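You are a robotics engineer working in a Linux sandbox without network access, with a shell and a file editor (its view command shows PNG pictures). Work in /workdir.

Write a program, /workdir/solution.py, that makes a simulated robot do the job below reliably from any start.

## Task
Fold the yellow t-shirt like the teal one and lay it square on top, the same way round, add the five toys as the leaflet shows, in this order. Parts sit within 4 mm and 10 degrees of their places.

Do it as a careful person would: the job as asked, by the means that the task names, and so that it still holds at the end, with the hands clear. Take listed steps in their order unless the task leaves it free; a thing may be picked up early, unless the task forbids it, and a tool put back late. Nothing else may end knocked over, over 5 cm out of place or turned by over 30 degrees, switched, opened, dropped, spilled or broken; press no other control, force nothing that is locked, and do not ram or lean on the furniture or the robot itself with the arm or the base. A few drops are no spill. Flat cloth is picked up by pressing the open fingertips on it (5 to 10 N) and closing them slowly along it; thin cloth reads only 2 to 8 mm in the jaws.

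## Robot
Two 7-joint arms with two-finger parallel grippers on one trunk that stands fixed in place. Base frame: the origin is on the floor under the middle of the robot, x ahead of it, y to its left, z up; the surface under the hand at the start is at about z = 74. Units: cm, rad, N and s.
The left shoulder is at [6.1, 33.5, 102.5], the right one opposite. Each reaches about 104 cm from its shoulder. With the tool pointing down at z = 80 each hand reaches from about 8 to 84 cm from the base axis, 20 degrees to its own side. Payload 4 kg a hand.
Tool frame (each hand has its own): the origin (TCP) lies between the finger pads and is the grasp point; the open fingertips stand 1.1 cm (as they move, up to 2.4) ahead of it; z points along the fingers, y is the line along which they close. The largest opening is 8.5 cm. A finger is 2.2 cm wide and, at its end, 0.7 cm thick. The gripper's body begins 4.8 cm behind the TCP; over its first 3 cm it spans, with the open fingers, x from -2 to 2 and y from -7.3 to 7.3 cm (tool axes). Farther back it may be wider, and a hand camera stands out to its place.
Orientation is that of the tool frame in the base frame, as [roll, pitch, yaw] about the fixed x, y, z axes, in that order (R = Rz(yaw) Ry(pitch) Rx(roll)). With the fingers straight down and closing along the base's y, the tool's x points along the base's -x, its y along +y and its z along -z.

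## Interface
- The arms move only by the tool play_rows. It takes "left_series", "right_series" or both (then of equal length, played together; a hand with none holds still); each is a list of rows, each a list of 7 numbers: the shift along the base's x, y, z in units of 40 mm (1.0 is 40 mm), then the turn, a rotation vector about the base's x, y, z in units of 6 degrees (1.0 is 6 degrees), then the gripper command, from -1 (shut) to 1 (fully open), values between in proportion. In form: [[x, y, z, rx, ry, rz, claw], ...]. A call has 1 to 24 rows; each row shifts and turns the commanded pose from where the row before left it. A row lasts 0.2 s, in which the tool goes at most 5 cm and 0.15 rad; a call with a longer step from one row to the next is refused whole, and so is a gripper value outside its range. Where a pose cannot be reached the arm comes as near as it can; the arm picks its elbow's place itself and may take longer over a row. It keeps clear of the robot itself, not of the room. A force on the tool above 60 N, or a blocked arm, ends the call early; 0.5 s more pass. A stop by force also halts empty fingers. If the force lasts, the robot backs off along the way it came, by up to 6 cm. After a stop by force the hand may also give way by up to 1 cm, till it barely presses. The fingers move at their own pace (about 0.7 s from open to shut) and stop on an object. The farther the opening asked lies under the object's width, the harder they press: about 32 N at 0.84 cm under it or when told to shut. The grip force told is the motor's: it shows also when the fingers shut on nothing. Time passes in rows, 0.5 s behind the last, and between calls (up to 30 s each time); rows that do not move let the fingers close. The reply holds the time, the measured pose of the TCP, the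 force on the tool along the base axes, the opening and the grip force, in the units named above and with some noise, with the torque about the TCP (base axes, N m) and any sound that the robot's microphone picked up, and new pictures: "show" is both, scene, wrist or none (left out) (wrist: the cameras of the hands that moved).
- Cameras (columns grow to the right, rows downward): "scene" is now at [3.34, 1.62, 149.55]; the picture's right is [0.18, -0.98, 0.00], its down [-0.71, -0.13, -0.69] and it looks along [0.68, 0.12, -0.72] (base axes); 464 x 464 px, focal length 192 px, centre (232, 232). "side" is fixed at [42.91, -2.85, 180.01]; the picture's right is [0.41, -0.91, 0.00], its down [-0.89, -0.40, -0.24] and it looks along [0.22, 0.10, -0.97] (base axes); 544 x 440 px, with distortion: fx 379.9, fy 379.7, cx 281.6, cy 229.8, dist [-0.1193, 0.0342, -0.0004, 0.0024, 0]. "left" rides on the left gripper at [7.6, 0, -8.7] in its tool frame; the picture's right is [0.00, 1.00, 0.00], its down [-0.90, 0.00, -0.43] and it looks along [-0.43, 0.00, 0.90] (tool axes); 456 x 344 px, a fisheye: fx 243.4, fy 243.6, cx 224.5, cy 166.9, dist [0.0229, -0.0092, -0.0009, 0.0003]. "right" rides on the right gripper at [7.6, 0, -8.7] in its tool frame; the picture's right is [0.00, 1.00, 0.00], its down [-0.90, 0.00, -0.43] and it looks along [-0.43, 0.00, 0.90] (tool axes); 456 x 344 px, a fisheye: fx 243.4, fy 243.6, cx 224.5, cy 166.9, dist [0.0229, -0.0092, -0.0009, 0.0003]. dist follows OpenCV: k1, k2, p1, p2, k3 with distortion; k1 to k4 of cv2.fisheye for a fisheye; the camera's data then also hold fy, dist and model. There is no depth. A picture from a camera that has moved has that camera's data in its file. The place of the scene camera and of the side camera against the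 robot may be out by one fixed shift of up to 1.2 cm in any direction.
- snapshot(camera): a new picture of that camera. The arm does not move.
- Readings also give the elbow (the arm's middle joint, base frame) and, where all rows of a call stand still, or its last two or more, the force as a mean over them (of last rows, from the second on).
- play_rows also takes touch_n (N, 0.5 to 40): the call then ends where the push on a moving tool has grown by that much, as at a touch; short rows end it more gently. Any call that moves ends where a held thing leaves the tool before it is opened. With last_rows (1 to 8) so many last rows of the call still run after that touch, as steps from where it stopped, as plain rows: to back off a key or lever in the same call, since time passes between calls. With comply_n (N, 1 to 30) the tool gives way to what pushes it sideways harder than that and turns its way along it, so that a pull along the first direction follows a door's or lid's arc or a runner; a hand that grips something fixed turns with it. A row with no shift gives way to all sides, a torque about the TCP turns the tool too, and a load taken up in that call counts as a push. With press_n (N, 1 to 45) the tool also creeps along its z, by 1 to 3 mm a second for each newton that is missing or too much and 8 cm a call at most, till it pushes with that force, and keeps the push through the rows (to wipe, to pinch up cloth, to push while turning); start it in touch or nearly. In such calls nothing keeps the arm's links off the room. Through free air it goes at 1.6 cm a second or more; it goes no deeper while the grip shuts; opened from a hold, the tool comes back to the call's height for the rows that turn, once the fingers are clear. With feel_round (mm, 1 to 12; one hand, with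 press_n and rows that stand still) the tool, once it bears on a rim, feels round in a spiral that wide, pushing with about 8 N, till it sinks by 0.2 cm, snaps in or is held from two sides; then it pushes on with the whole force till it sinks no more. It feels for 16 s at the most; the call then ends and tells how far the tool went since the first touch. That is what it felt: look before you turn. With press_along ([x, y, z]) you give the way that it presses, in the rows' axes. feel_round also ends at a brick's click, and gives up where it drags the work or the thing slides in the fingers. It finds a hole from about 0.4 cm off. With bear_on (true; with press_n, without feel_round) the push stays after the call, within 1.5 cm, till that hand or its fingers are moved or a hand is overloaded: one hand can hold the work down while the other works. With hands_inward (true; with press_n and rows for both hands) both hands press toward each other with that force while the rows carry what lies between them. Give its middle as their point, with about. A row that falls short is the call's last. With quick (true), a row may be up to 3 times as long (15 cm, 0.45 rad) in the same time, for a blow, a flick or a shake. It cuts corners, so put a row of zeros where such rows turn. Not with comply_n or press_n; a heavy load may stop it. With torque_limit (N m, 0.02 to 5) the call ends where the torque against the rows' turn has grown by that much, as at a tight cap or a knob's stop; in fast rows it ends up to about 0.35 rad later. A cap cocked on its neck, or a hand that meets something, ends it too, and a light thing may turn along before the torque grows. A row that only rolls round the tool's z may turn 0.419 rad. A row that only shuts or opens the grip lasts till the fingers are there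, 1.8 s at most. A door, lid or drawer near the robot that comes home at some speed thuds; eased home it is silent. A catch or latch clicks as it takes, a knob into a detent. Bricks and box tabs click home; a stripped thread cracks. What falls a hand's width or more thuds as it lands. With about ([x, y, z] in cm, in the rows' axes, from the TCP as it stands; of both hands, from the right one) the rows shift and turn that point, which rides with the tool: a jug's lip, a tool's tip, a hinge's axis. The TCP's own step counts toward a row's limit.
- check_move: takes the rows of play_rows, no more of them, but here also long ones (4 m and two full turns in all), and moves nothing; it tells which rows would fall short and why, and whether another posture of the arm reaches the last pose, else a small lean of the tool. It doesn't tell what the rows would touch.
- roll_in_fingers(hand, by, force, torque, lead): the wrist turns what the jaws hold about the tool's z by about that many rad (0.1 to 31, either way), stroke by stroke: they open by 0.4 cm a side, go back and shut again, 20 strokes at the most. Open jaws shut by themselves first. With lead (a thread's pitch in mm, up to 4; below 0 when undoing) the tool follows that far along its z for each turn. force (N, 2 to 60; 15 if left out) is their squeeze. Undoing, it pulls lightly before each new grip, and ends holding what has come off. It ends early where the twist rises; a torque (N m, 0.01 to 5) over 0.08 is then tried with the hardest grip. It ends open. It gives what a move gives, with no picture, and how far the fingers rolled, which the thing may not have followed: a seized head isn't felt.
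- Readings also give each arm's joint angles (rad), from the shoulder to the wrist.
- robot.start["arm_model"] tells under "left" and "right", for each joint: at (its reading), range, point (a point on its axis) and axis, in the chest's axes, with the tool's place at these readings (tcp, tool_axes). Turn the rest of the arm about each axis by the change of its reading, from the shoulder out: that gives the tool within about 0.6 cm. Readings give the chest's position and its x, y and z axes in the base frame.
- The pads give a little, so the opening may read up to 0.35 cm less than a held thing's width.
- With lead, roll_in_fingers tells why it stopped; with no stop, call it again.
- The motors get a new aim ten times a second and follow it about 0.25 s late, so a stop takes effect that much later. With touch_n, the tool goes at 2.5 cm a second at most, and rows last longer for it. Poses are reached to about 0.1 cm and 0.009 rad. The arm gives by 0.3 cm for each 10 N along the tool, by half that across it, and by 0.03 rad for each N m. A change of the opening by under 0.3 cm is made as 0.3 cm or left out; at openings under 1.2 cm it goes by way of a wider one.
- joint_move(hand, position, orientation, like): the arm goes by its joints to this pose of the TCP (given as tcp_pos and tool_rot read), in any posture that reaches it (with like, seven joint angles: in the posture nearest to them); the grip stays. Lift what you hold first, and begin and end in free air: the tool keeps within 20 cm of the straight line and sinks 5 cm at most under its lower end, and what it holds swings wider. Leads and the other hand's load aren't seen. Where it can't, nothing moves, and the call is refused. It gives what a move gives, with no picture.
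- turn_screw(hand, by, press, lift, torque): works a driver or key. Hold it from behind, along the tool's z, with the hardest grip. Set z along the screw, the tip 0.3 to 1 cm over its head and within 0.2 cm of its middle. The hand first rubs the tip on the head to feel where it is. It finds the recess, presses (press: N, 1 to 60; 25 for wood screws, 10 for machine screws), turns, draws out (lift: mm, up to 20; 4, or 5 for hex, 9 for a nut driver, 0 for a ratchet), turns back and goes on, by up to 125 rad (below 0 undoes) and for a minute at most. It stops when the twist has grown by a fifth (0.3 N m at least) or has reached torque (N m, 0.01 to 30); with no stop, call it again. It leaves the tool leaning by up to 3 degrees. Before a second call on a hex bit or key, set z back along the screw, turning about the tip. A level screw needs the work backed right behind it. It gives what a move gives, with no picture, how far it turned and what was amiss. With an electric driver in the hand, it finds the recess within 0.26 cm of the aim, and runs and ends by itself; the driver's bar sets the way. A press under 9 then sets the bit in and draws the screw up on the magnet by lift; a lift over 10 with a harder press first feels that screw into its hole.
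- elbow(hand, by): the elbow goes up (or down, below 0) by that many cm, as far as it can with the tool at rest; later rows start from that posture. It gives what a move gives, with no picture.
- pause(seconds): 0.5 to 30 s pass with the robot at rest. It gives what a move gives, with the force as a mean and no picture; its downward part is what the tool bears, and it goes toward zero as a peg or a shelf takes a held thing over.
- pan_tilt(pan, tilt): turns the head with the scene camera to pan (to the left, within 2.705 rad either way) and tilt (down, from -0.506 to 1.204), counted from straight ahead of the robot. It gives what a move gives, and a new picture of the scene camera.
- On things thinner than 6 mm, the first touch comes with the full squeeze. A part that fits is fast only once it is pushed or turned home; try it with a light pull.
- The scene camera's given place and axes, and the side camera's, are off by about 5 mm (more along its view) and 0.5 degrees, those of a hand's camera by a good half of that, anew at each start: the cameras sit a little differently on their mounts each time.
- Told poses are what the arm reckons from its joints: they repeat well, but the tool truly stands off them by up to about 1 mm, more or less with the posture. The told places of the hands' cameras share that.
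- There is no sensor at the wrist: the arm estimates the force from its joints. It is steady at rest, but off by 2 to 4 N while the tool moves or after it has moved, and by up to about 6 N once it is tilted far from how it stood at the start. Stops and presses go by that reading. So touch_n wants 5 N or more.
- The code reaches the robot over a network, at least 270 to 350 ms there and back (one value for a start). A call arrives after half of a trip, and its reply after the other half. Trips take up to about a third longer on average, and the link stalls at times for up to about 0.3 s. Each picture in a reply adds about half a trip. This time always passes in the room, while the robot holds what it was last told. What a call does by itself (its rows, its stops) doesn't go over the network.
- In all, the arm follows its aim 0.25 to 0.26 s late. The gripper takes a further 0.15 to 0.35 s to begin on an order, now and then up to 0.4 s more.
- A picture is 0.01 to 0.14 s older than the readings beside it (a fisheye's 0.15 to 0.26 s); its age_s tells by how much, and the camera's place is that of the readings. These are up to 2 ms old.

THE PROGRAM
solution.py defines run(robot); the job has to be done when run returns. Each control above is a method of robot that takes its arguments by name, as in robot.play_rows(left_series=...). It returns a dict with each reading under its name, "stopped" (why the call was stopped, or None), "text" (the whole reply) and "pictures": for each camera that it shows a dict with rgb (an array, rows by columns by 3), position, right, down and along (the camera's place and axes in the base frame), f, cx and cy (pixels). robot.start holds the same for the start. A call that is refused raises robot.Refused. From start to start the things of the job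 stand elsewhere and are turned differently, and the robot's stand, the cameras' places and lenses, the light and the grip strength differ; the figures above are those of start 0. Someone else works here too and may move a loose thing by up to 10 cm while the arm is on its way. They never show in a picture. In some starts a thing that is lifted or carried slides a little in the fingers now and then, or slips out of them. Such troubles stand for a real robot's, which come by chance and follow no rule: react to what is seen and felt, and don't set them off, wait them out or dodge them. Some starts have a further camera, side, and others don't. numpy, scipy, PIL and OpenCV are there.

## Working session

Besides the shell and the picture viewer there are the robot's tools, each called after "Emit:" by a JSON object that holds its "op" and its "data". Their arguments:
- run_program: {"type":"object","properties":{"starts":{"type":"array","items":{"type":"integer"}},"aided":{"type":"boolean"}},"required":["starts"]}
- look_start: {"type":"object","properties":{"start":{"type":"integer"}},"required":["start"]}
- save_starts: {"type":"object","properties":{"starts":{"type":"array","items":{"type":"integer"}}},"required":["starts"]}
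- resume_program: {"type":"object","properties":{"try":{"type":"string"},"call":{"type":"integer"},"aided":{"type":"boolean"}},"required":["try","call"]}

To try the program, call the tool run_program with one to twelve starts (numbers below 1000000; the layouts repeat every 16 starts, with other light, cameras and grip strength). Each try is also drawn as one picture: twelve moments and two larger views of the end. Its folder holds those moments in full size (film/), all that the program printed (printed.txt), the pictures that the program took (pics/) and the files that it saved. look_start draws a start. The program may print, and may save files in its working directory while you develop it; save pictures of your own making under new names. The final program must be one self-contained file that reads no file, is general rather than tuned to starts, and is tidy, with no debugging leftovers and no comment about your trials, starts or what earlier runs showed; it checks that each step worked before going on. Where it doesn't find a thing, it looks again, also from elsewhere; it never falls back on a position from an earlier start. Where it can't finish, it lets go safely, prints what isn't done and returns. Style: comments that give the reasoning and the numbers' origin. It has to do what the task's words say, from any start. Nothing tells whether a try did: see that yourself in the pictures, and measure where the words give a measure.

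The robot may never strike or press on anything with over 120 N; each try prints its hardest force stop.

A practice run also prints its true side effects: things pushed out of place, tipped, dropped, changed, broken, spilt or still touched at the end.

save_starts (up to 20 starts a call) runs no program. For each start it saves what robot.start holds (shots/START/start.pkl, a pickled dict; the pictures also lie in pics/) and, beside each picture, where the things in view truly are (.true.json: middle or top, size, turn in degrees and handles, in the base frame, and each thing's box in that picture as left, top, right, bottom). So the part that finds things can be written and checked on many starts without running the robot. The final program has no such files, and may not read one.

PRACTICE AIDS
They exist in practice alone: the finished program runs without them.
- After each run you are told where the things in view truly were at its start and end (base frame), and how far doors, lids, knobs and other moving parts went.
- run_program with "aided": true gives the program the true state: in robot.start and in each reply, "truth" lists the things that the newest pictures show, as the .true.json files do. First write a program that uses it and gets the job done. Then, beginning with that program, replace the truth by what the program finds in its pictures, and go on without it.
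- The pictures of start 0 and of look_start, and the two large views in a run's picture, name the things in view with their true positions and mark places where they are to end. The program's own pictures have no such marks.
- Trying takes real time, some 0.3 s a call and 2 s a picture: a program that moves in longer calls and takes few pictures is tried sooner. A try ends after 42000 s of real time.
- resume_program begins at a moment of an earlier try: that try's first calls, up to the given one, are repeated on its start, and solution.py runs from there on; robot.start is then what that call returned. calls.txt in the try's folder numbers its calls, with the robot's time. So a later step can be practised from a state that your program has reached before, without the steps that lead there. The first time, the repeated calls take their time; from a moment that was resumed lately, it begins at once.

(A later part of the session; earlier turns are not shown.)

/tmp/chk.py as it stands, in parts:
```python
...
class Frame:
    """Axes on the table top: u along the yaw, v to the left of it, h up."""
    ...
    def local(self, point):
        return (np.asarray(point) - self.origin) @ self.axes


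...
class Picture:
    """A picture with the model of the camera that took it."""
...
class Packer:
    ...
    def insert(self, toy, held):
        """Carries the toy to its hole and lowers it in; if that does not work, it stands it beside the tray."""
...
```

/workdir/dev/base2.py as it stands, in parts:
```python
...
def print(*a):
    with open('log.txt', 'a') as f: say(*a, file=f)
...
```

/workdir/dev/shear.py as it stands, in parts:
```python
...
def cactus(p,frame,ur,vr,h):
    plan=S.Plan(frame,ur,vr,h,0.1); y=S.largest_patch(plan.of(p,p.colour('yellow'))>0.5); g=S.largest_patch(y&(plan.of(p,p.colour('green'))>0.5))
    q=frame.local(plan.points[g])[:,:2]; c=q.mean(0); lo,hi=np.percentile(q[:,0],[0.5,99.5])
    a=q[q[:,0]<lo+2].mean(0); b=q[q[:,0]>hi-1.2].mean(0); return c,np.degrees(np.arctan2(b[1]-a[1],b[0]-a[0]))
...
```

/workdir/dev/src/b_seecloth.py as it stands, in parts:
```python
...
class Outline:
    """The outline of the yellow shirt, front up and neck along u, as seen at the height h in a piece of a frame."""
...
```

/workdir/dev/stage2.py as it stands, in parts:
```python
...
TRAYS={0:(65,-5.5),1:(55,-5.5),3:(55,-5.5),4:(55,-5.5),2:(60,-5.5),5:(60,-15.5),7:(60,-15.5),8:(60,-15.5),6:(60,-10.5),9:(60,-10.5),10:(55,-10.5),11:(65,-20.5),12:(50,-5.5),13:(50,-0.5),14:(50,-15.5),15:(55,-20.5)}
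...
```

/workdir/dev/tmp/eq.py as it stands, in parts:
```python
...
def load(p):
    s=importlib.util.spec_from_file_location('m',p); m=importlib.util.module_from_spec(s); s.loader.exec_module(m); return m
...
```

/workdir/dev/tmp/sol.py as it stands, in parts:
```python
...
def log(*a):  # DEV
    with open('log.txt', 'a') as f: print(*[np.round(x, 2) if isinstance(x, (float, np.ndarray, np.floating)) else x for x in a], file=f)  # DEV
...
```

View /workdir/view/r1.png

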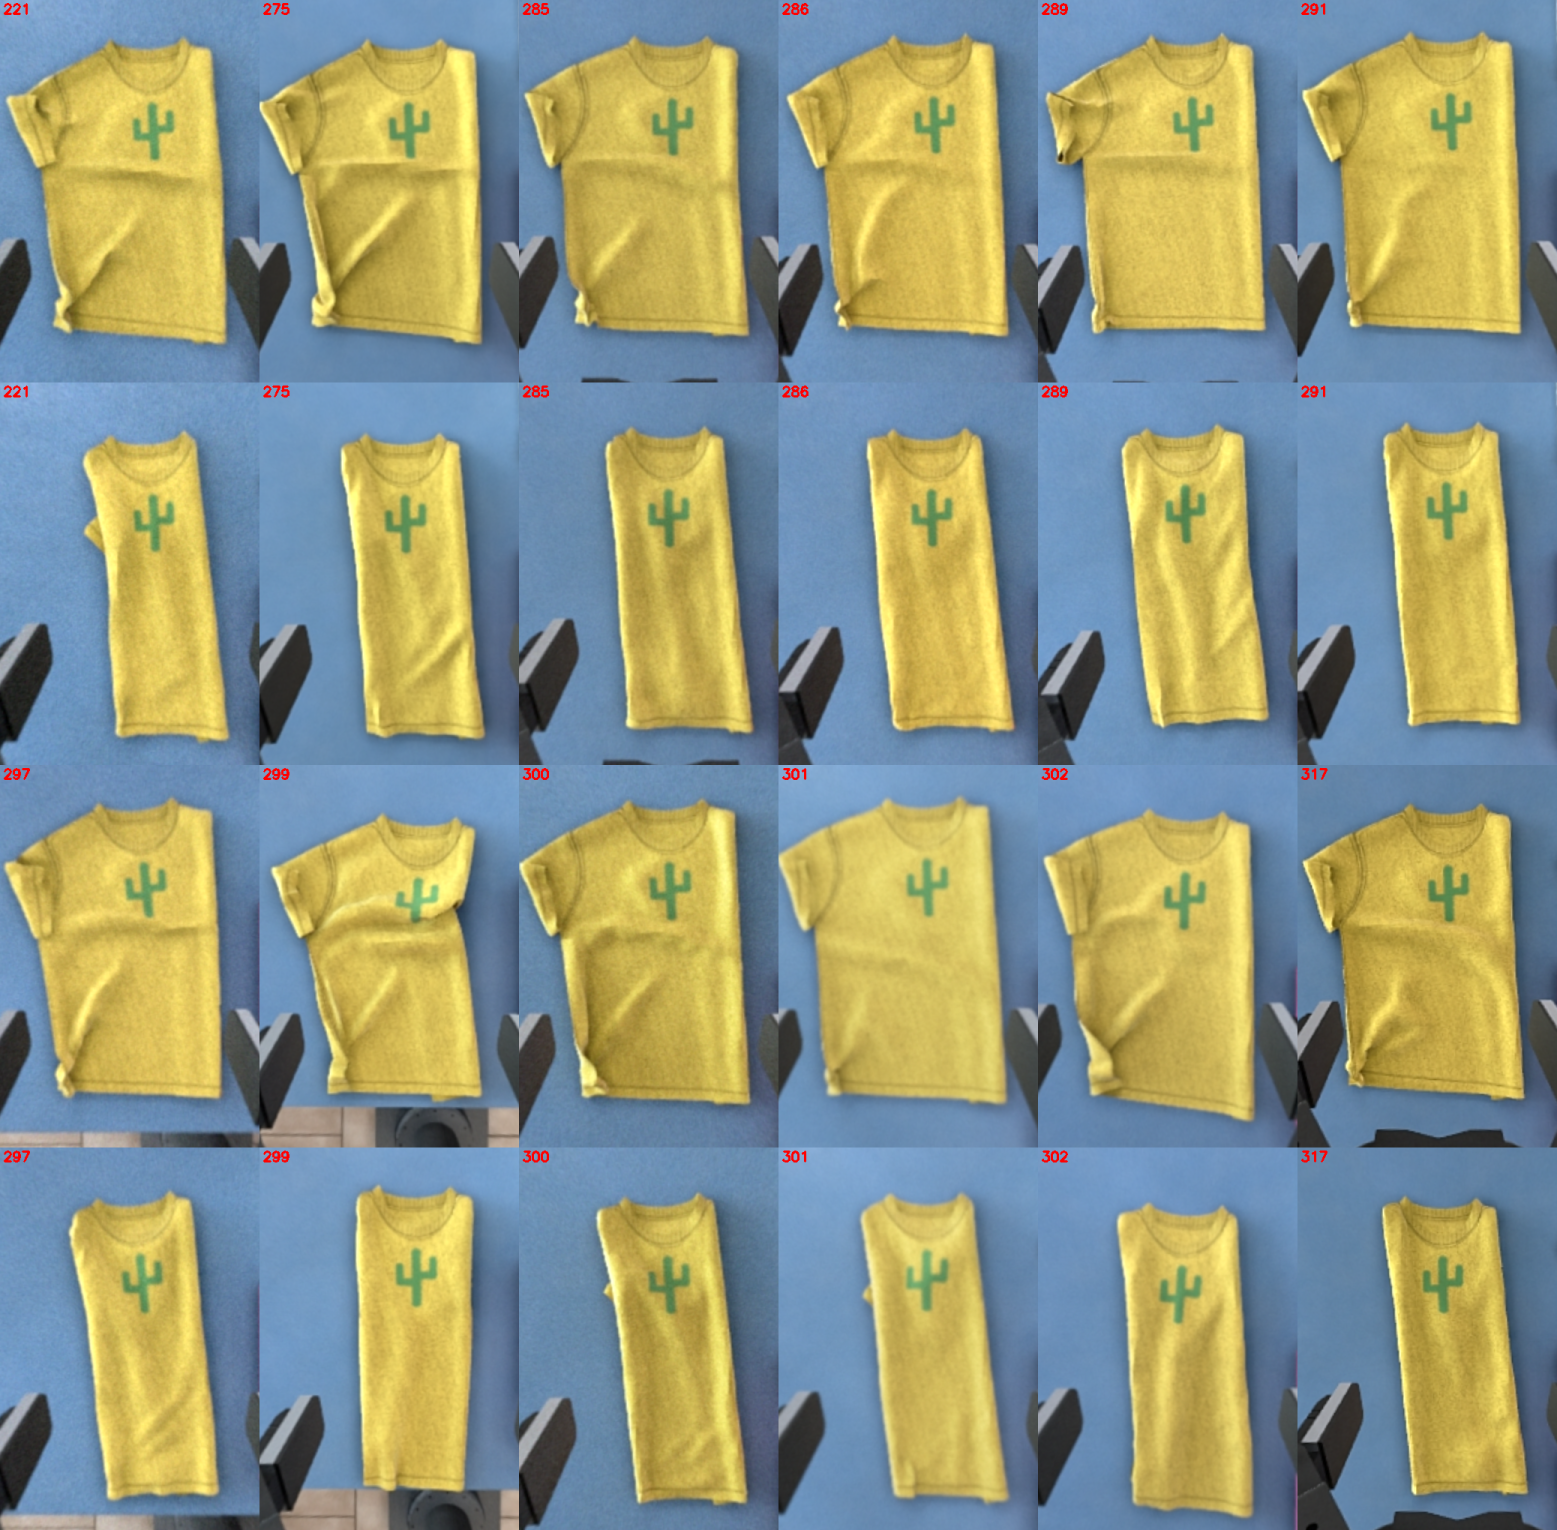

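View /workdir/view/end.png

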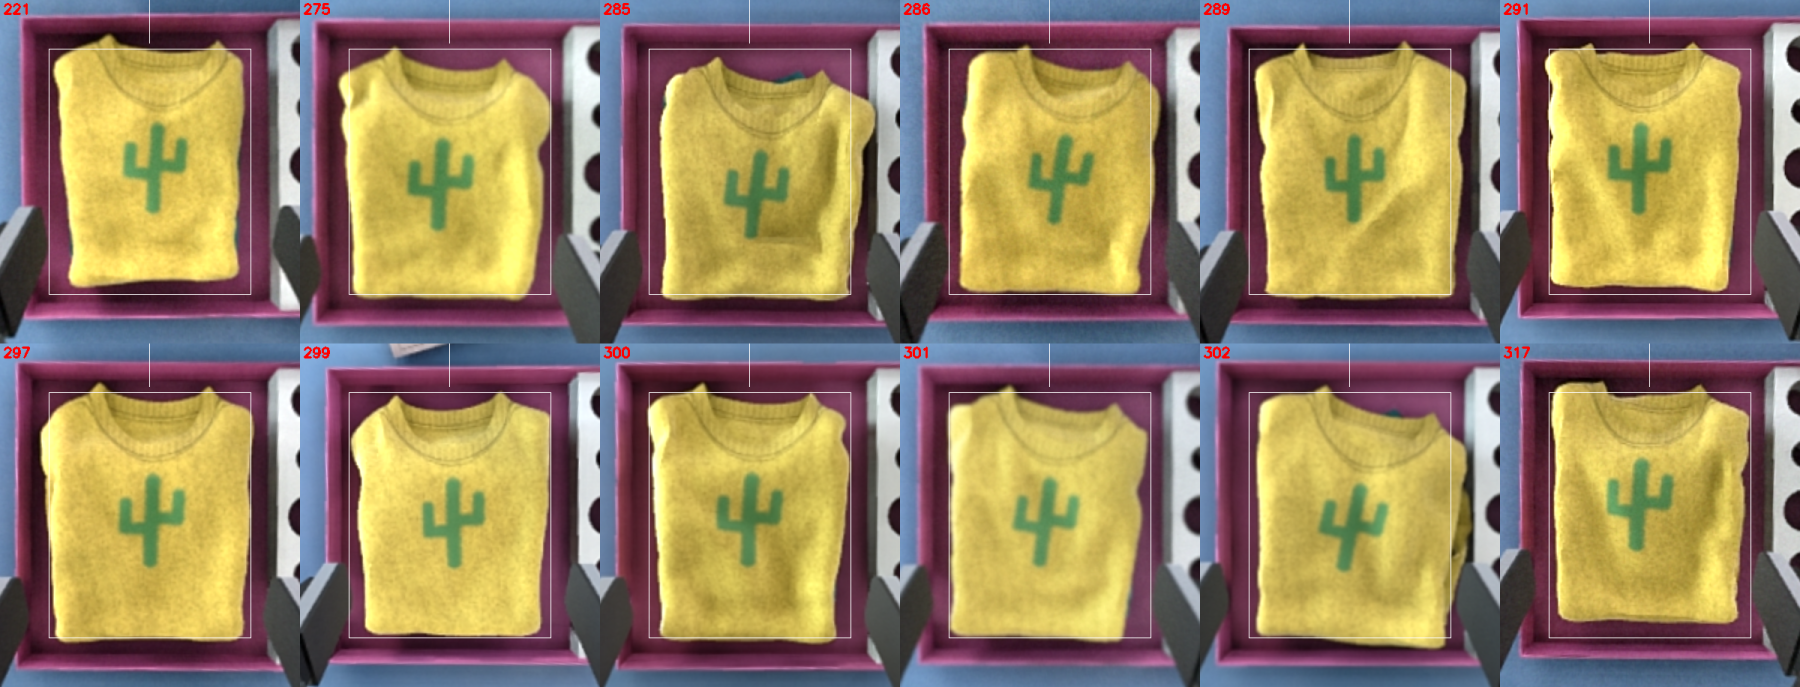

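```bash
cd /workdir && python3 - <<'E'
import pickle,glob,cv2,numpy as np
rows=[]
for n in (221,301,291):
    ims=[]
    for t in ('hang_scene','hang_left','lay_left','lay_right'):
        p=pickle.load(open(glob.glob(f'runs/037_start{n}/s0*_{t}.pkl')[0],'rb'))['pic']['rgb'][...,::-1]
        ims.append(cv2.resize(p,(456,344)) if t!='hang_scene' else cv2.resize(p[100:340,70:390],(456,344)))
    rows.append(np.hstack(ims))
cv2.imwrite('view/r2.png',np.vstack(rows))
E
python3 dev/laym.py 037 6 >/dev/null
```

```text
(no output)
```

View /workdir/view/r2.png

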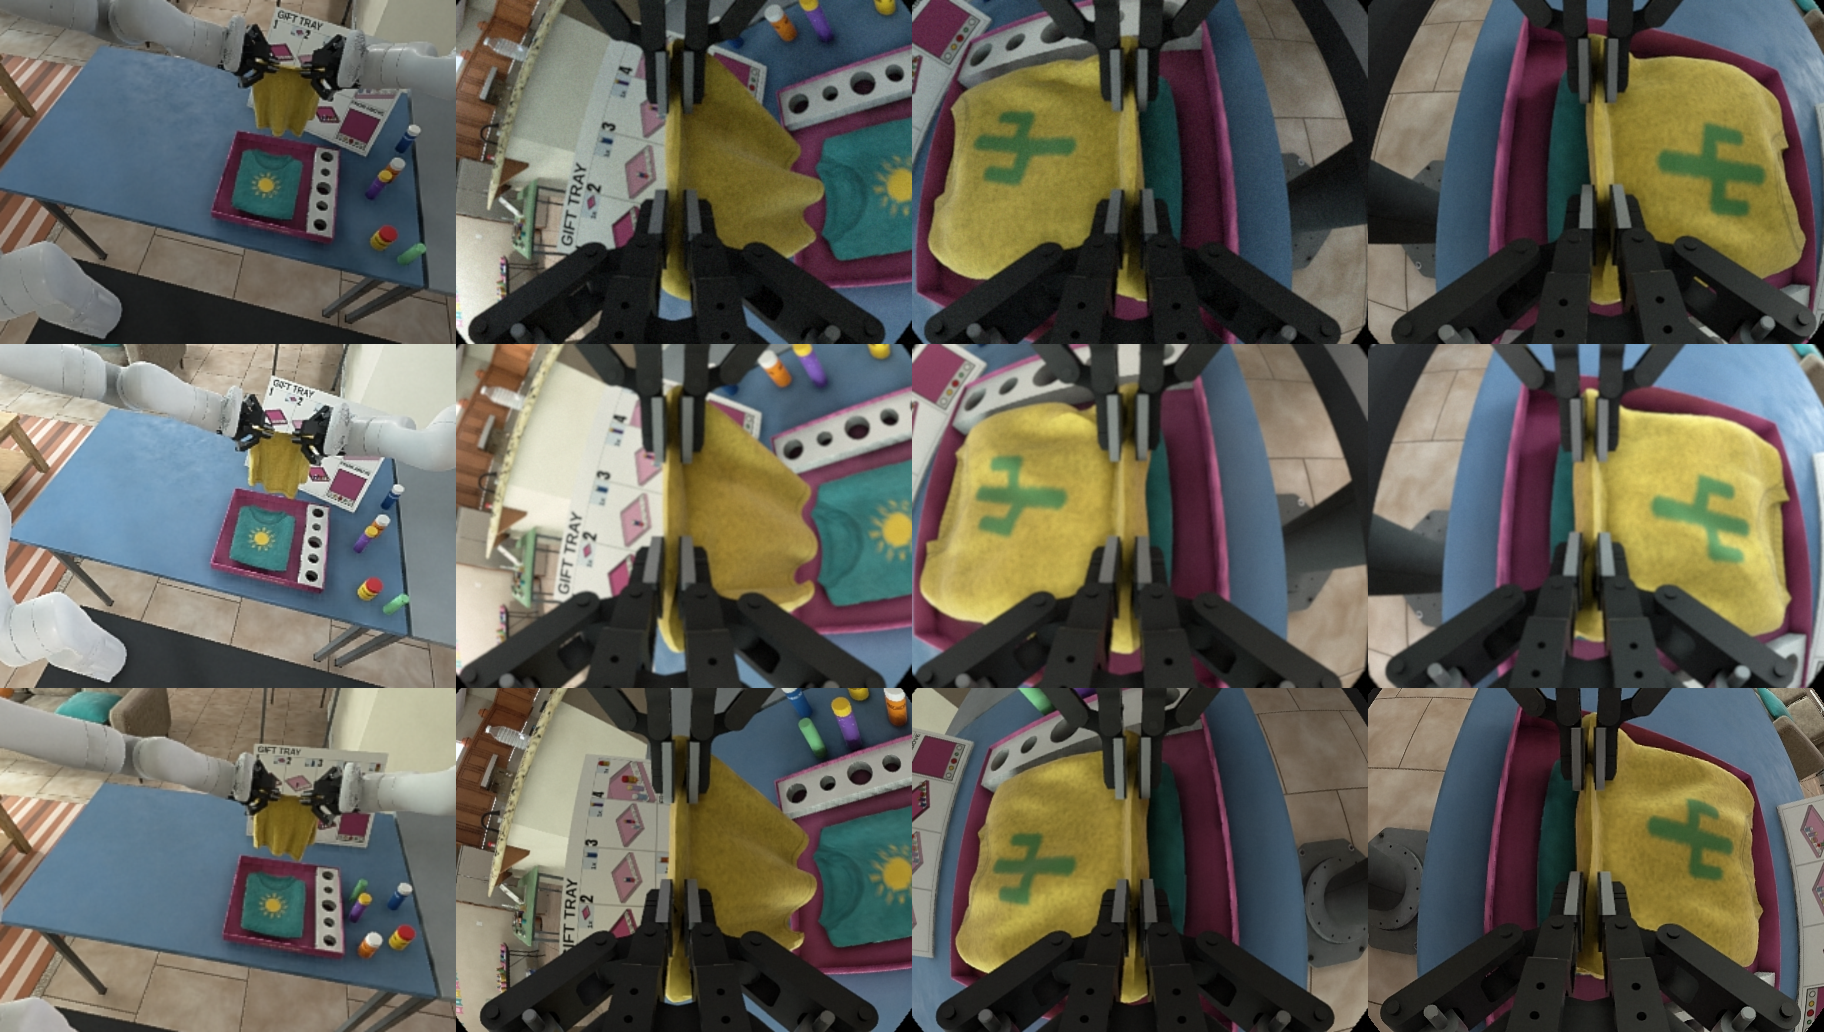

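View /workdir/view/r1.png

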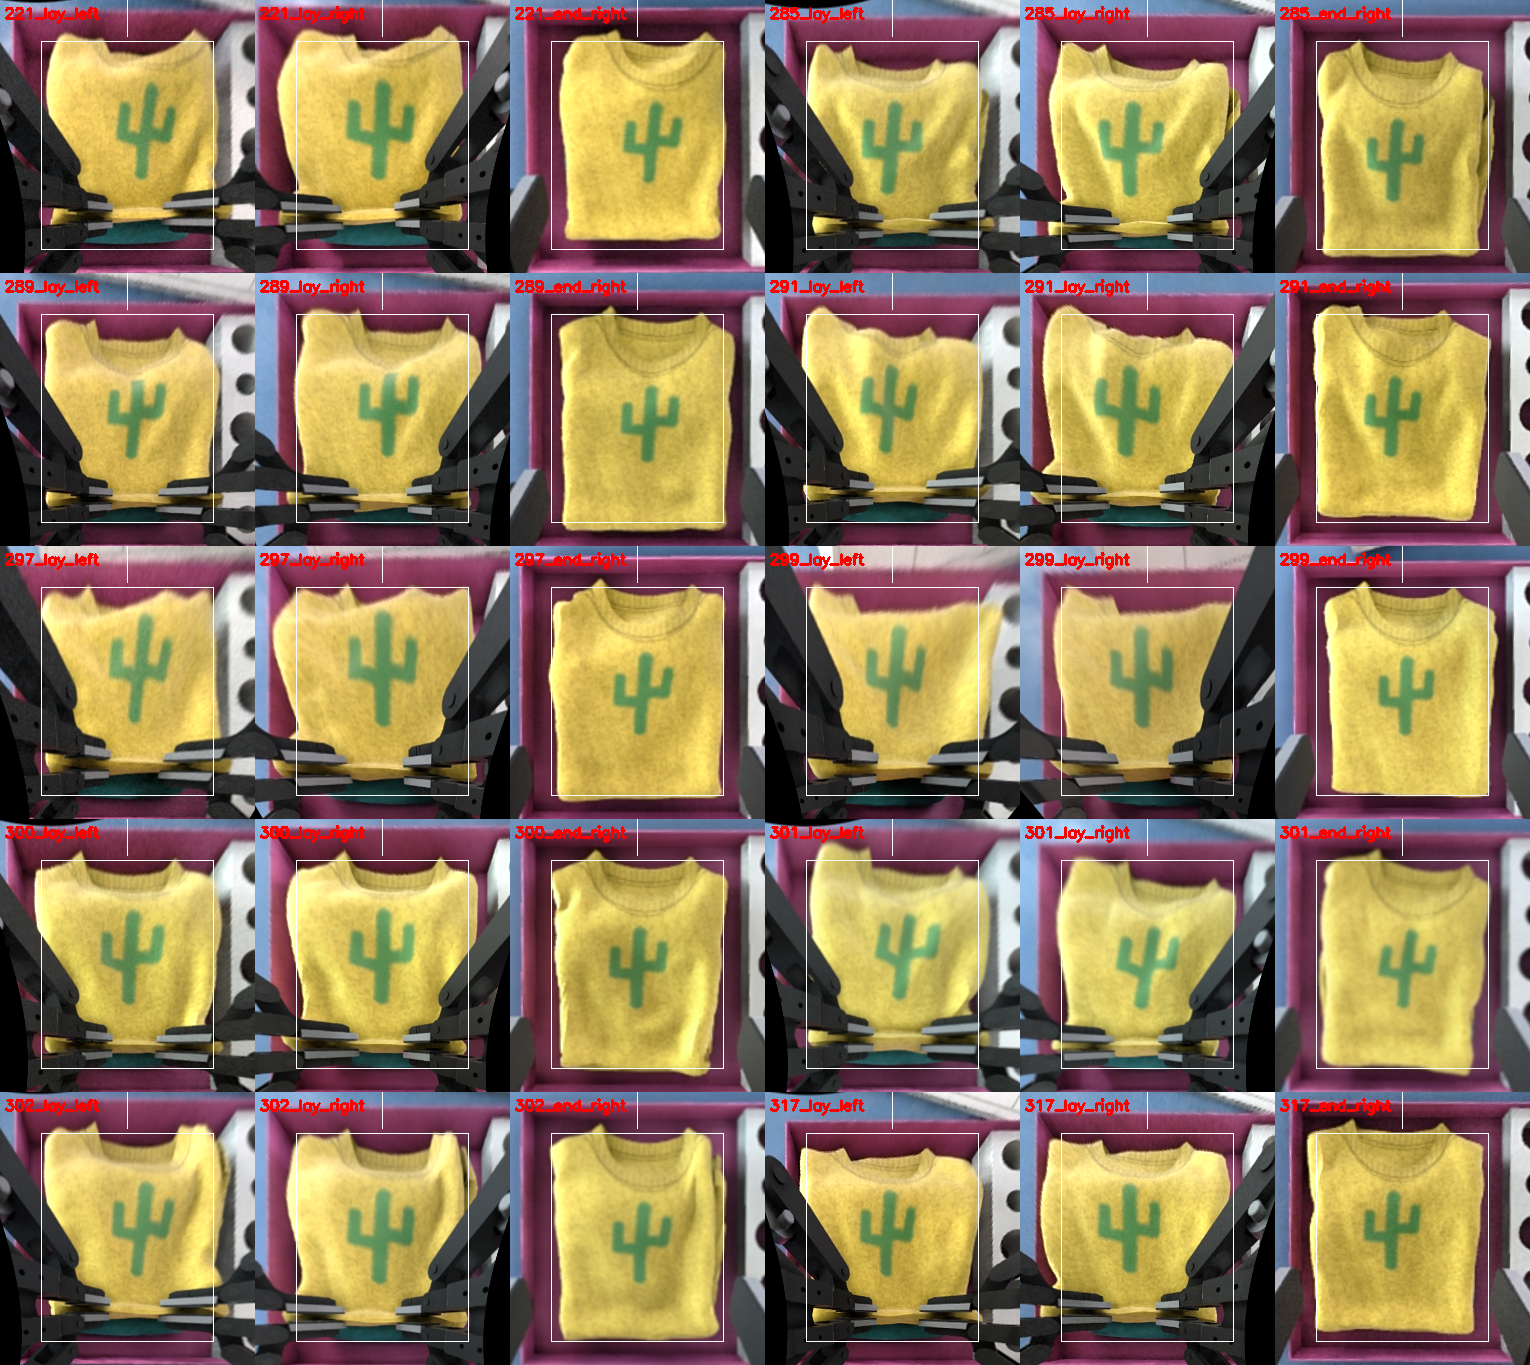

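```bash
cd /workdir && cat > /tmp/rg4.py <<'E'
import sys,re; sys.path.insert(0,'/workdir/dev')
from shear import *
np.set_printoptions(precision=2,suppress=True,linewidth=200)
R=[]
for d in sorted(glob.glob(f'/workdir/runs/{sys.argv[1]}_*')):
    n=int(d.split('start')[1]); t=TRAYS[n%16]; log=open(d+'/log.txt').read()
    pl=re.findall(r"pile \[\s*([-\d.]+)\s+([-\d.]+)\s+[\d.]+\s*\] (\S+)",log)[-1]; pile=S.Frame((float(pl[0]),float(pl[1])),float(pl[2])); o=[]
    for f in sorted(glob.glob(d+'/s0*_lay_[lr]*.pkl'))[:2]:
        D=pickle.load(open(f,'rb')); T={x['name']:x for x in D['truth']}['yellow t-shirt']; p=S.Picture(D['pic'])
        s=S.Outline(p,pile,(-5,20),(-18,18),5.5); c,a=cactus(p,pile,(-8,20),(-18,18),5.5); k=(s.u>2)&(s.u<6)
        o.append([*s.cactus,a,s.neck[1],np.median((s.left+s.right)[k])/2])
    m=np.mean(o,0); tn=pile.local(T['neck'])[1]; R.append([*m,tn]); print(n,np.array(o[0]),np.array(o[1]),m,round(tn,2))
R=np.array(R); y=R[:,-1]
for ks in ([1],[2],[3],[4],[1,2],[1,3],[1,4]):
    X=np.c_[np.ones(len(R)),R[:,ks]]; b=np.linalg.lstsq(X,y,rcond=None)[0]; H=X@np.linalg.pinv(X); print(ks,b,np.sqrt(np.mean(((y-X@b)/(1-np.diag(H)))**2)).round(2))
E
python3 /tmp/rg4.py 037
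```

```text
Traceback (most recent call last):
  File "/tmp/rg4.py", line 10, in <module>
    s=S.Outline(p,pile,(-5,20),(-18,18),5.5); c,a=cactus(p,pile,(-8,20),(-18,18),5.5); k=(s.u>2)&(s.u<6)
  File "/workdir/solution.py", line 372, in __init__
    raise Failed('the yellow shirt is not where it was laid')
solution.Failed: the yellow shirt is not where it was laid
```

```bash
cd /workdir && sed -i 's/pile,(-5,20),(-18,18),5.5)/pile,(-9,20),(-18,18),5.0)/; s/(-8,20),(-18,18),5.5)/(-8,20),(-18,18),5.0)/' /tmp/rg4.py && python3 /tmp/rg4.py 037
```

```text
221 [ 0.21 -1.54 -7.79 -1.54 -0.2 ] [ 0.31 -0.12 -3.56 -0.12  0.85] [ 0.26 -0.83 -5.67 -0.83  0.32] -2.45
285 [-0.48  0.68 -5.14  0.68 -0.2 ] [-0.51  1.64 -2.64  1.64  0.1 ] [-0.49  1.16 -3.89  1.16 -0.05] 0.5
289 [ -0.15  -0.12 -11.28  -0.12   0.2 ] [ 0.22 -0.6  -7.05 -0.6  -0.6 ] [ 0.04 -0.36 -9.17 -0.36 -0.2 ] -1.05
291 [ 0.11  0.55 -2.2   0.55  0.2 ] [-0.19  1.4  -2.13  1.4   0.4 ] [-0.04  0.98 -2.16  0.98  0.3 ] 0.3
297 [ 1.42 -0.91 -6.32 -0.91 -0.25] [ 1.28 -0.49  0.26 -0.49  0.5 ] [ 1.35 -0.7  -3.03 -0.7   0.12] -0.94
299 [ 0.2   0.47 -4.29  0.47 -0.95] [-0.03  0.32  1.1   0.32  0.8 ] [ 0.09  0.39 -1.6   0.39 -0.08] 0.17
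300 [ 0.43 -0.16 -2.78 -0.16 -0.  ] [ 0.39 -0.27 -0.96 -0.27 -0.2 ] [ 0.41 -0.21 -1.87 -0.21 -0.1 ] -0.31
301 [ 0.58 -1.35 -9.33 -1.35 -0.9 ] [-0.59 -0.52 -9.67 -0.52 -0.6 ] [-0.   -0.93 -9.5  -0.93 -0.75] -2.3
302 [ 0.32 -1.43 -6.14 -1.43 -0.9 ] [-0.6  -0.51 -2.29 -0.51 -0.6 ] [-0.14 -0.97 -4.22 -0.97 -0.75] -1.2
317 [-0.54  0.55 -2.88  0.55  0.2 ] [-0.13  1.27  0.76  1.27  0.6 ] [-0.33  0.91 -1.06  0.91  0.4 ] 0.7
[1] [-0.59  1.19] 0.59
[2] [0.49 0.27] 0.9
[3] [-0.59  1.19] 0.59
[4] [-0.57  1.19] 1.22
[1, 2] [-0.07  0.94  0.13] 0.51
[1, 3] [-0.59  0.6   0.6 ] 0.59
[1, 4] [-0.6   1.25 -0.23] 0.79
```

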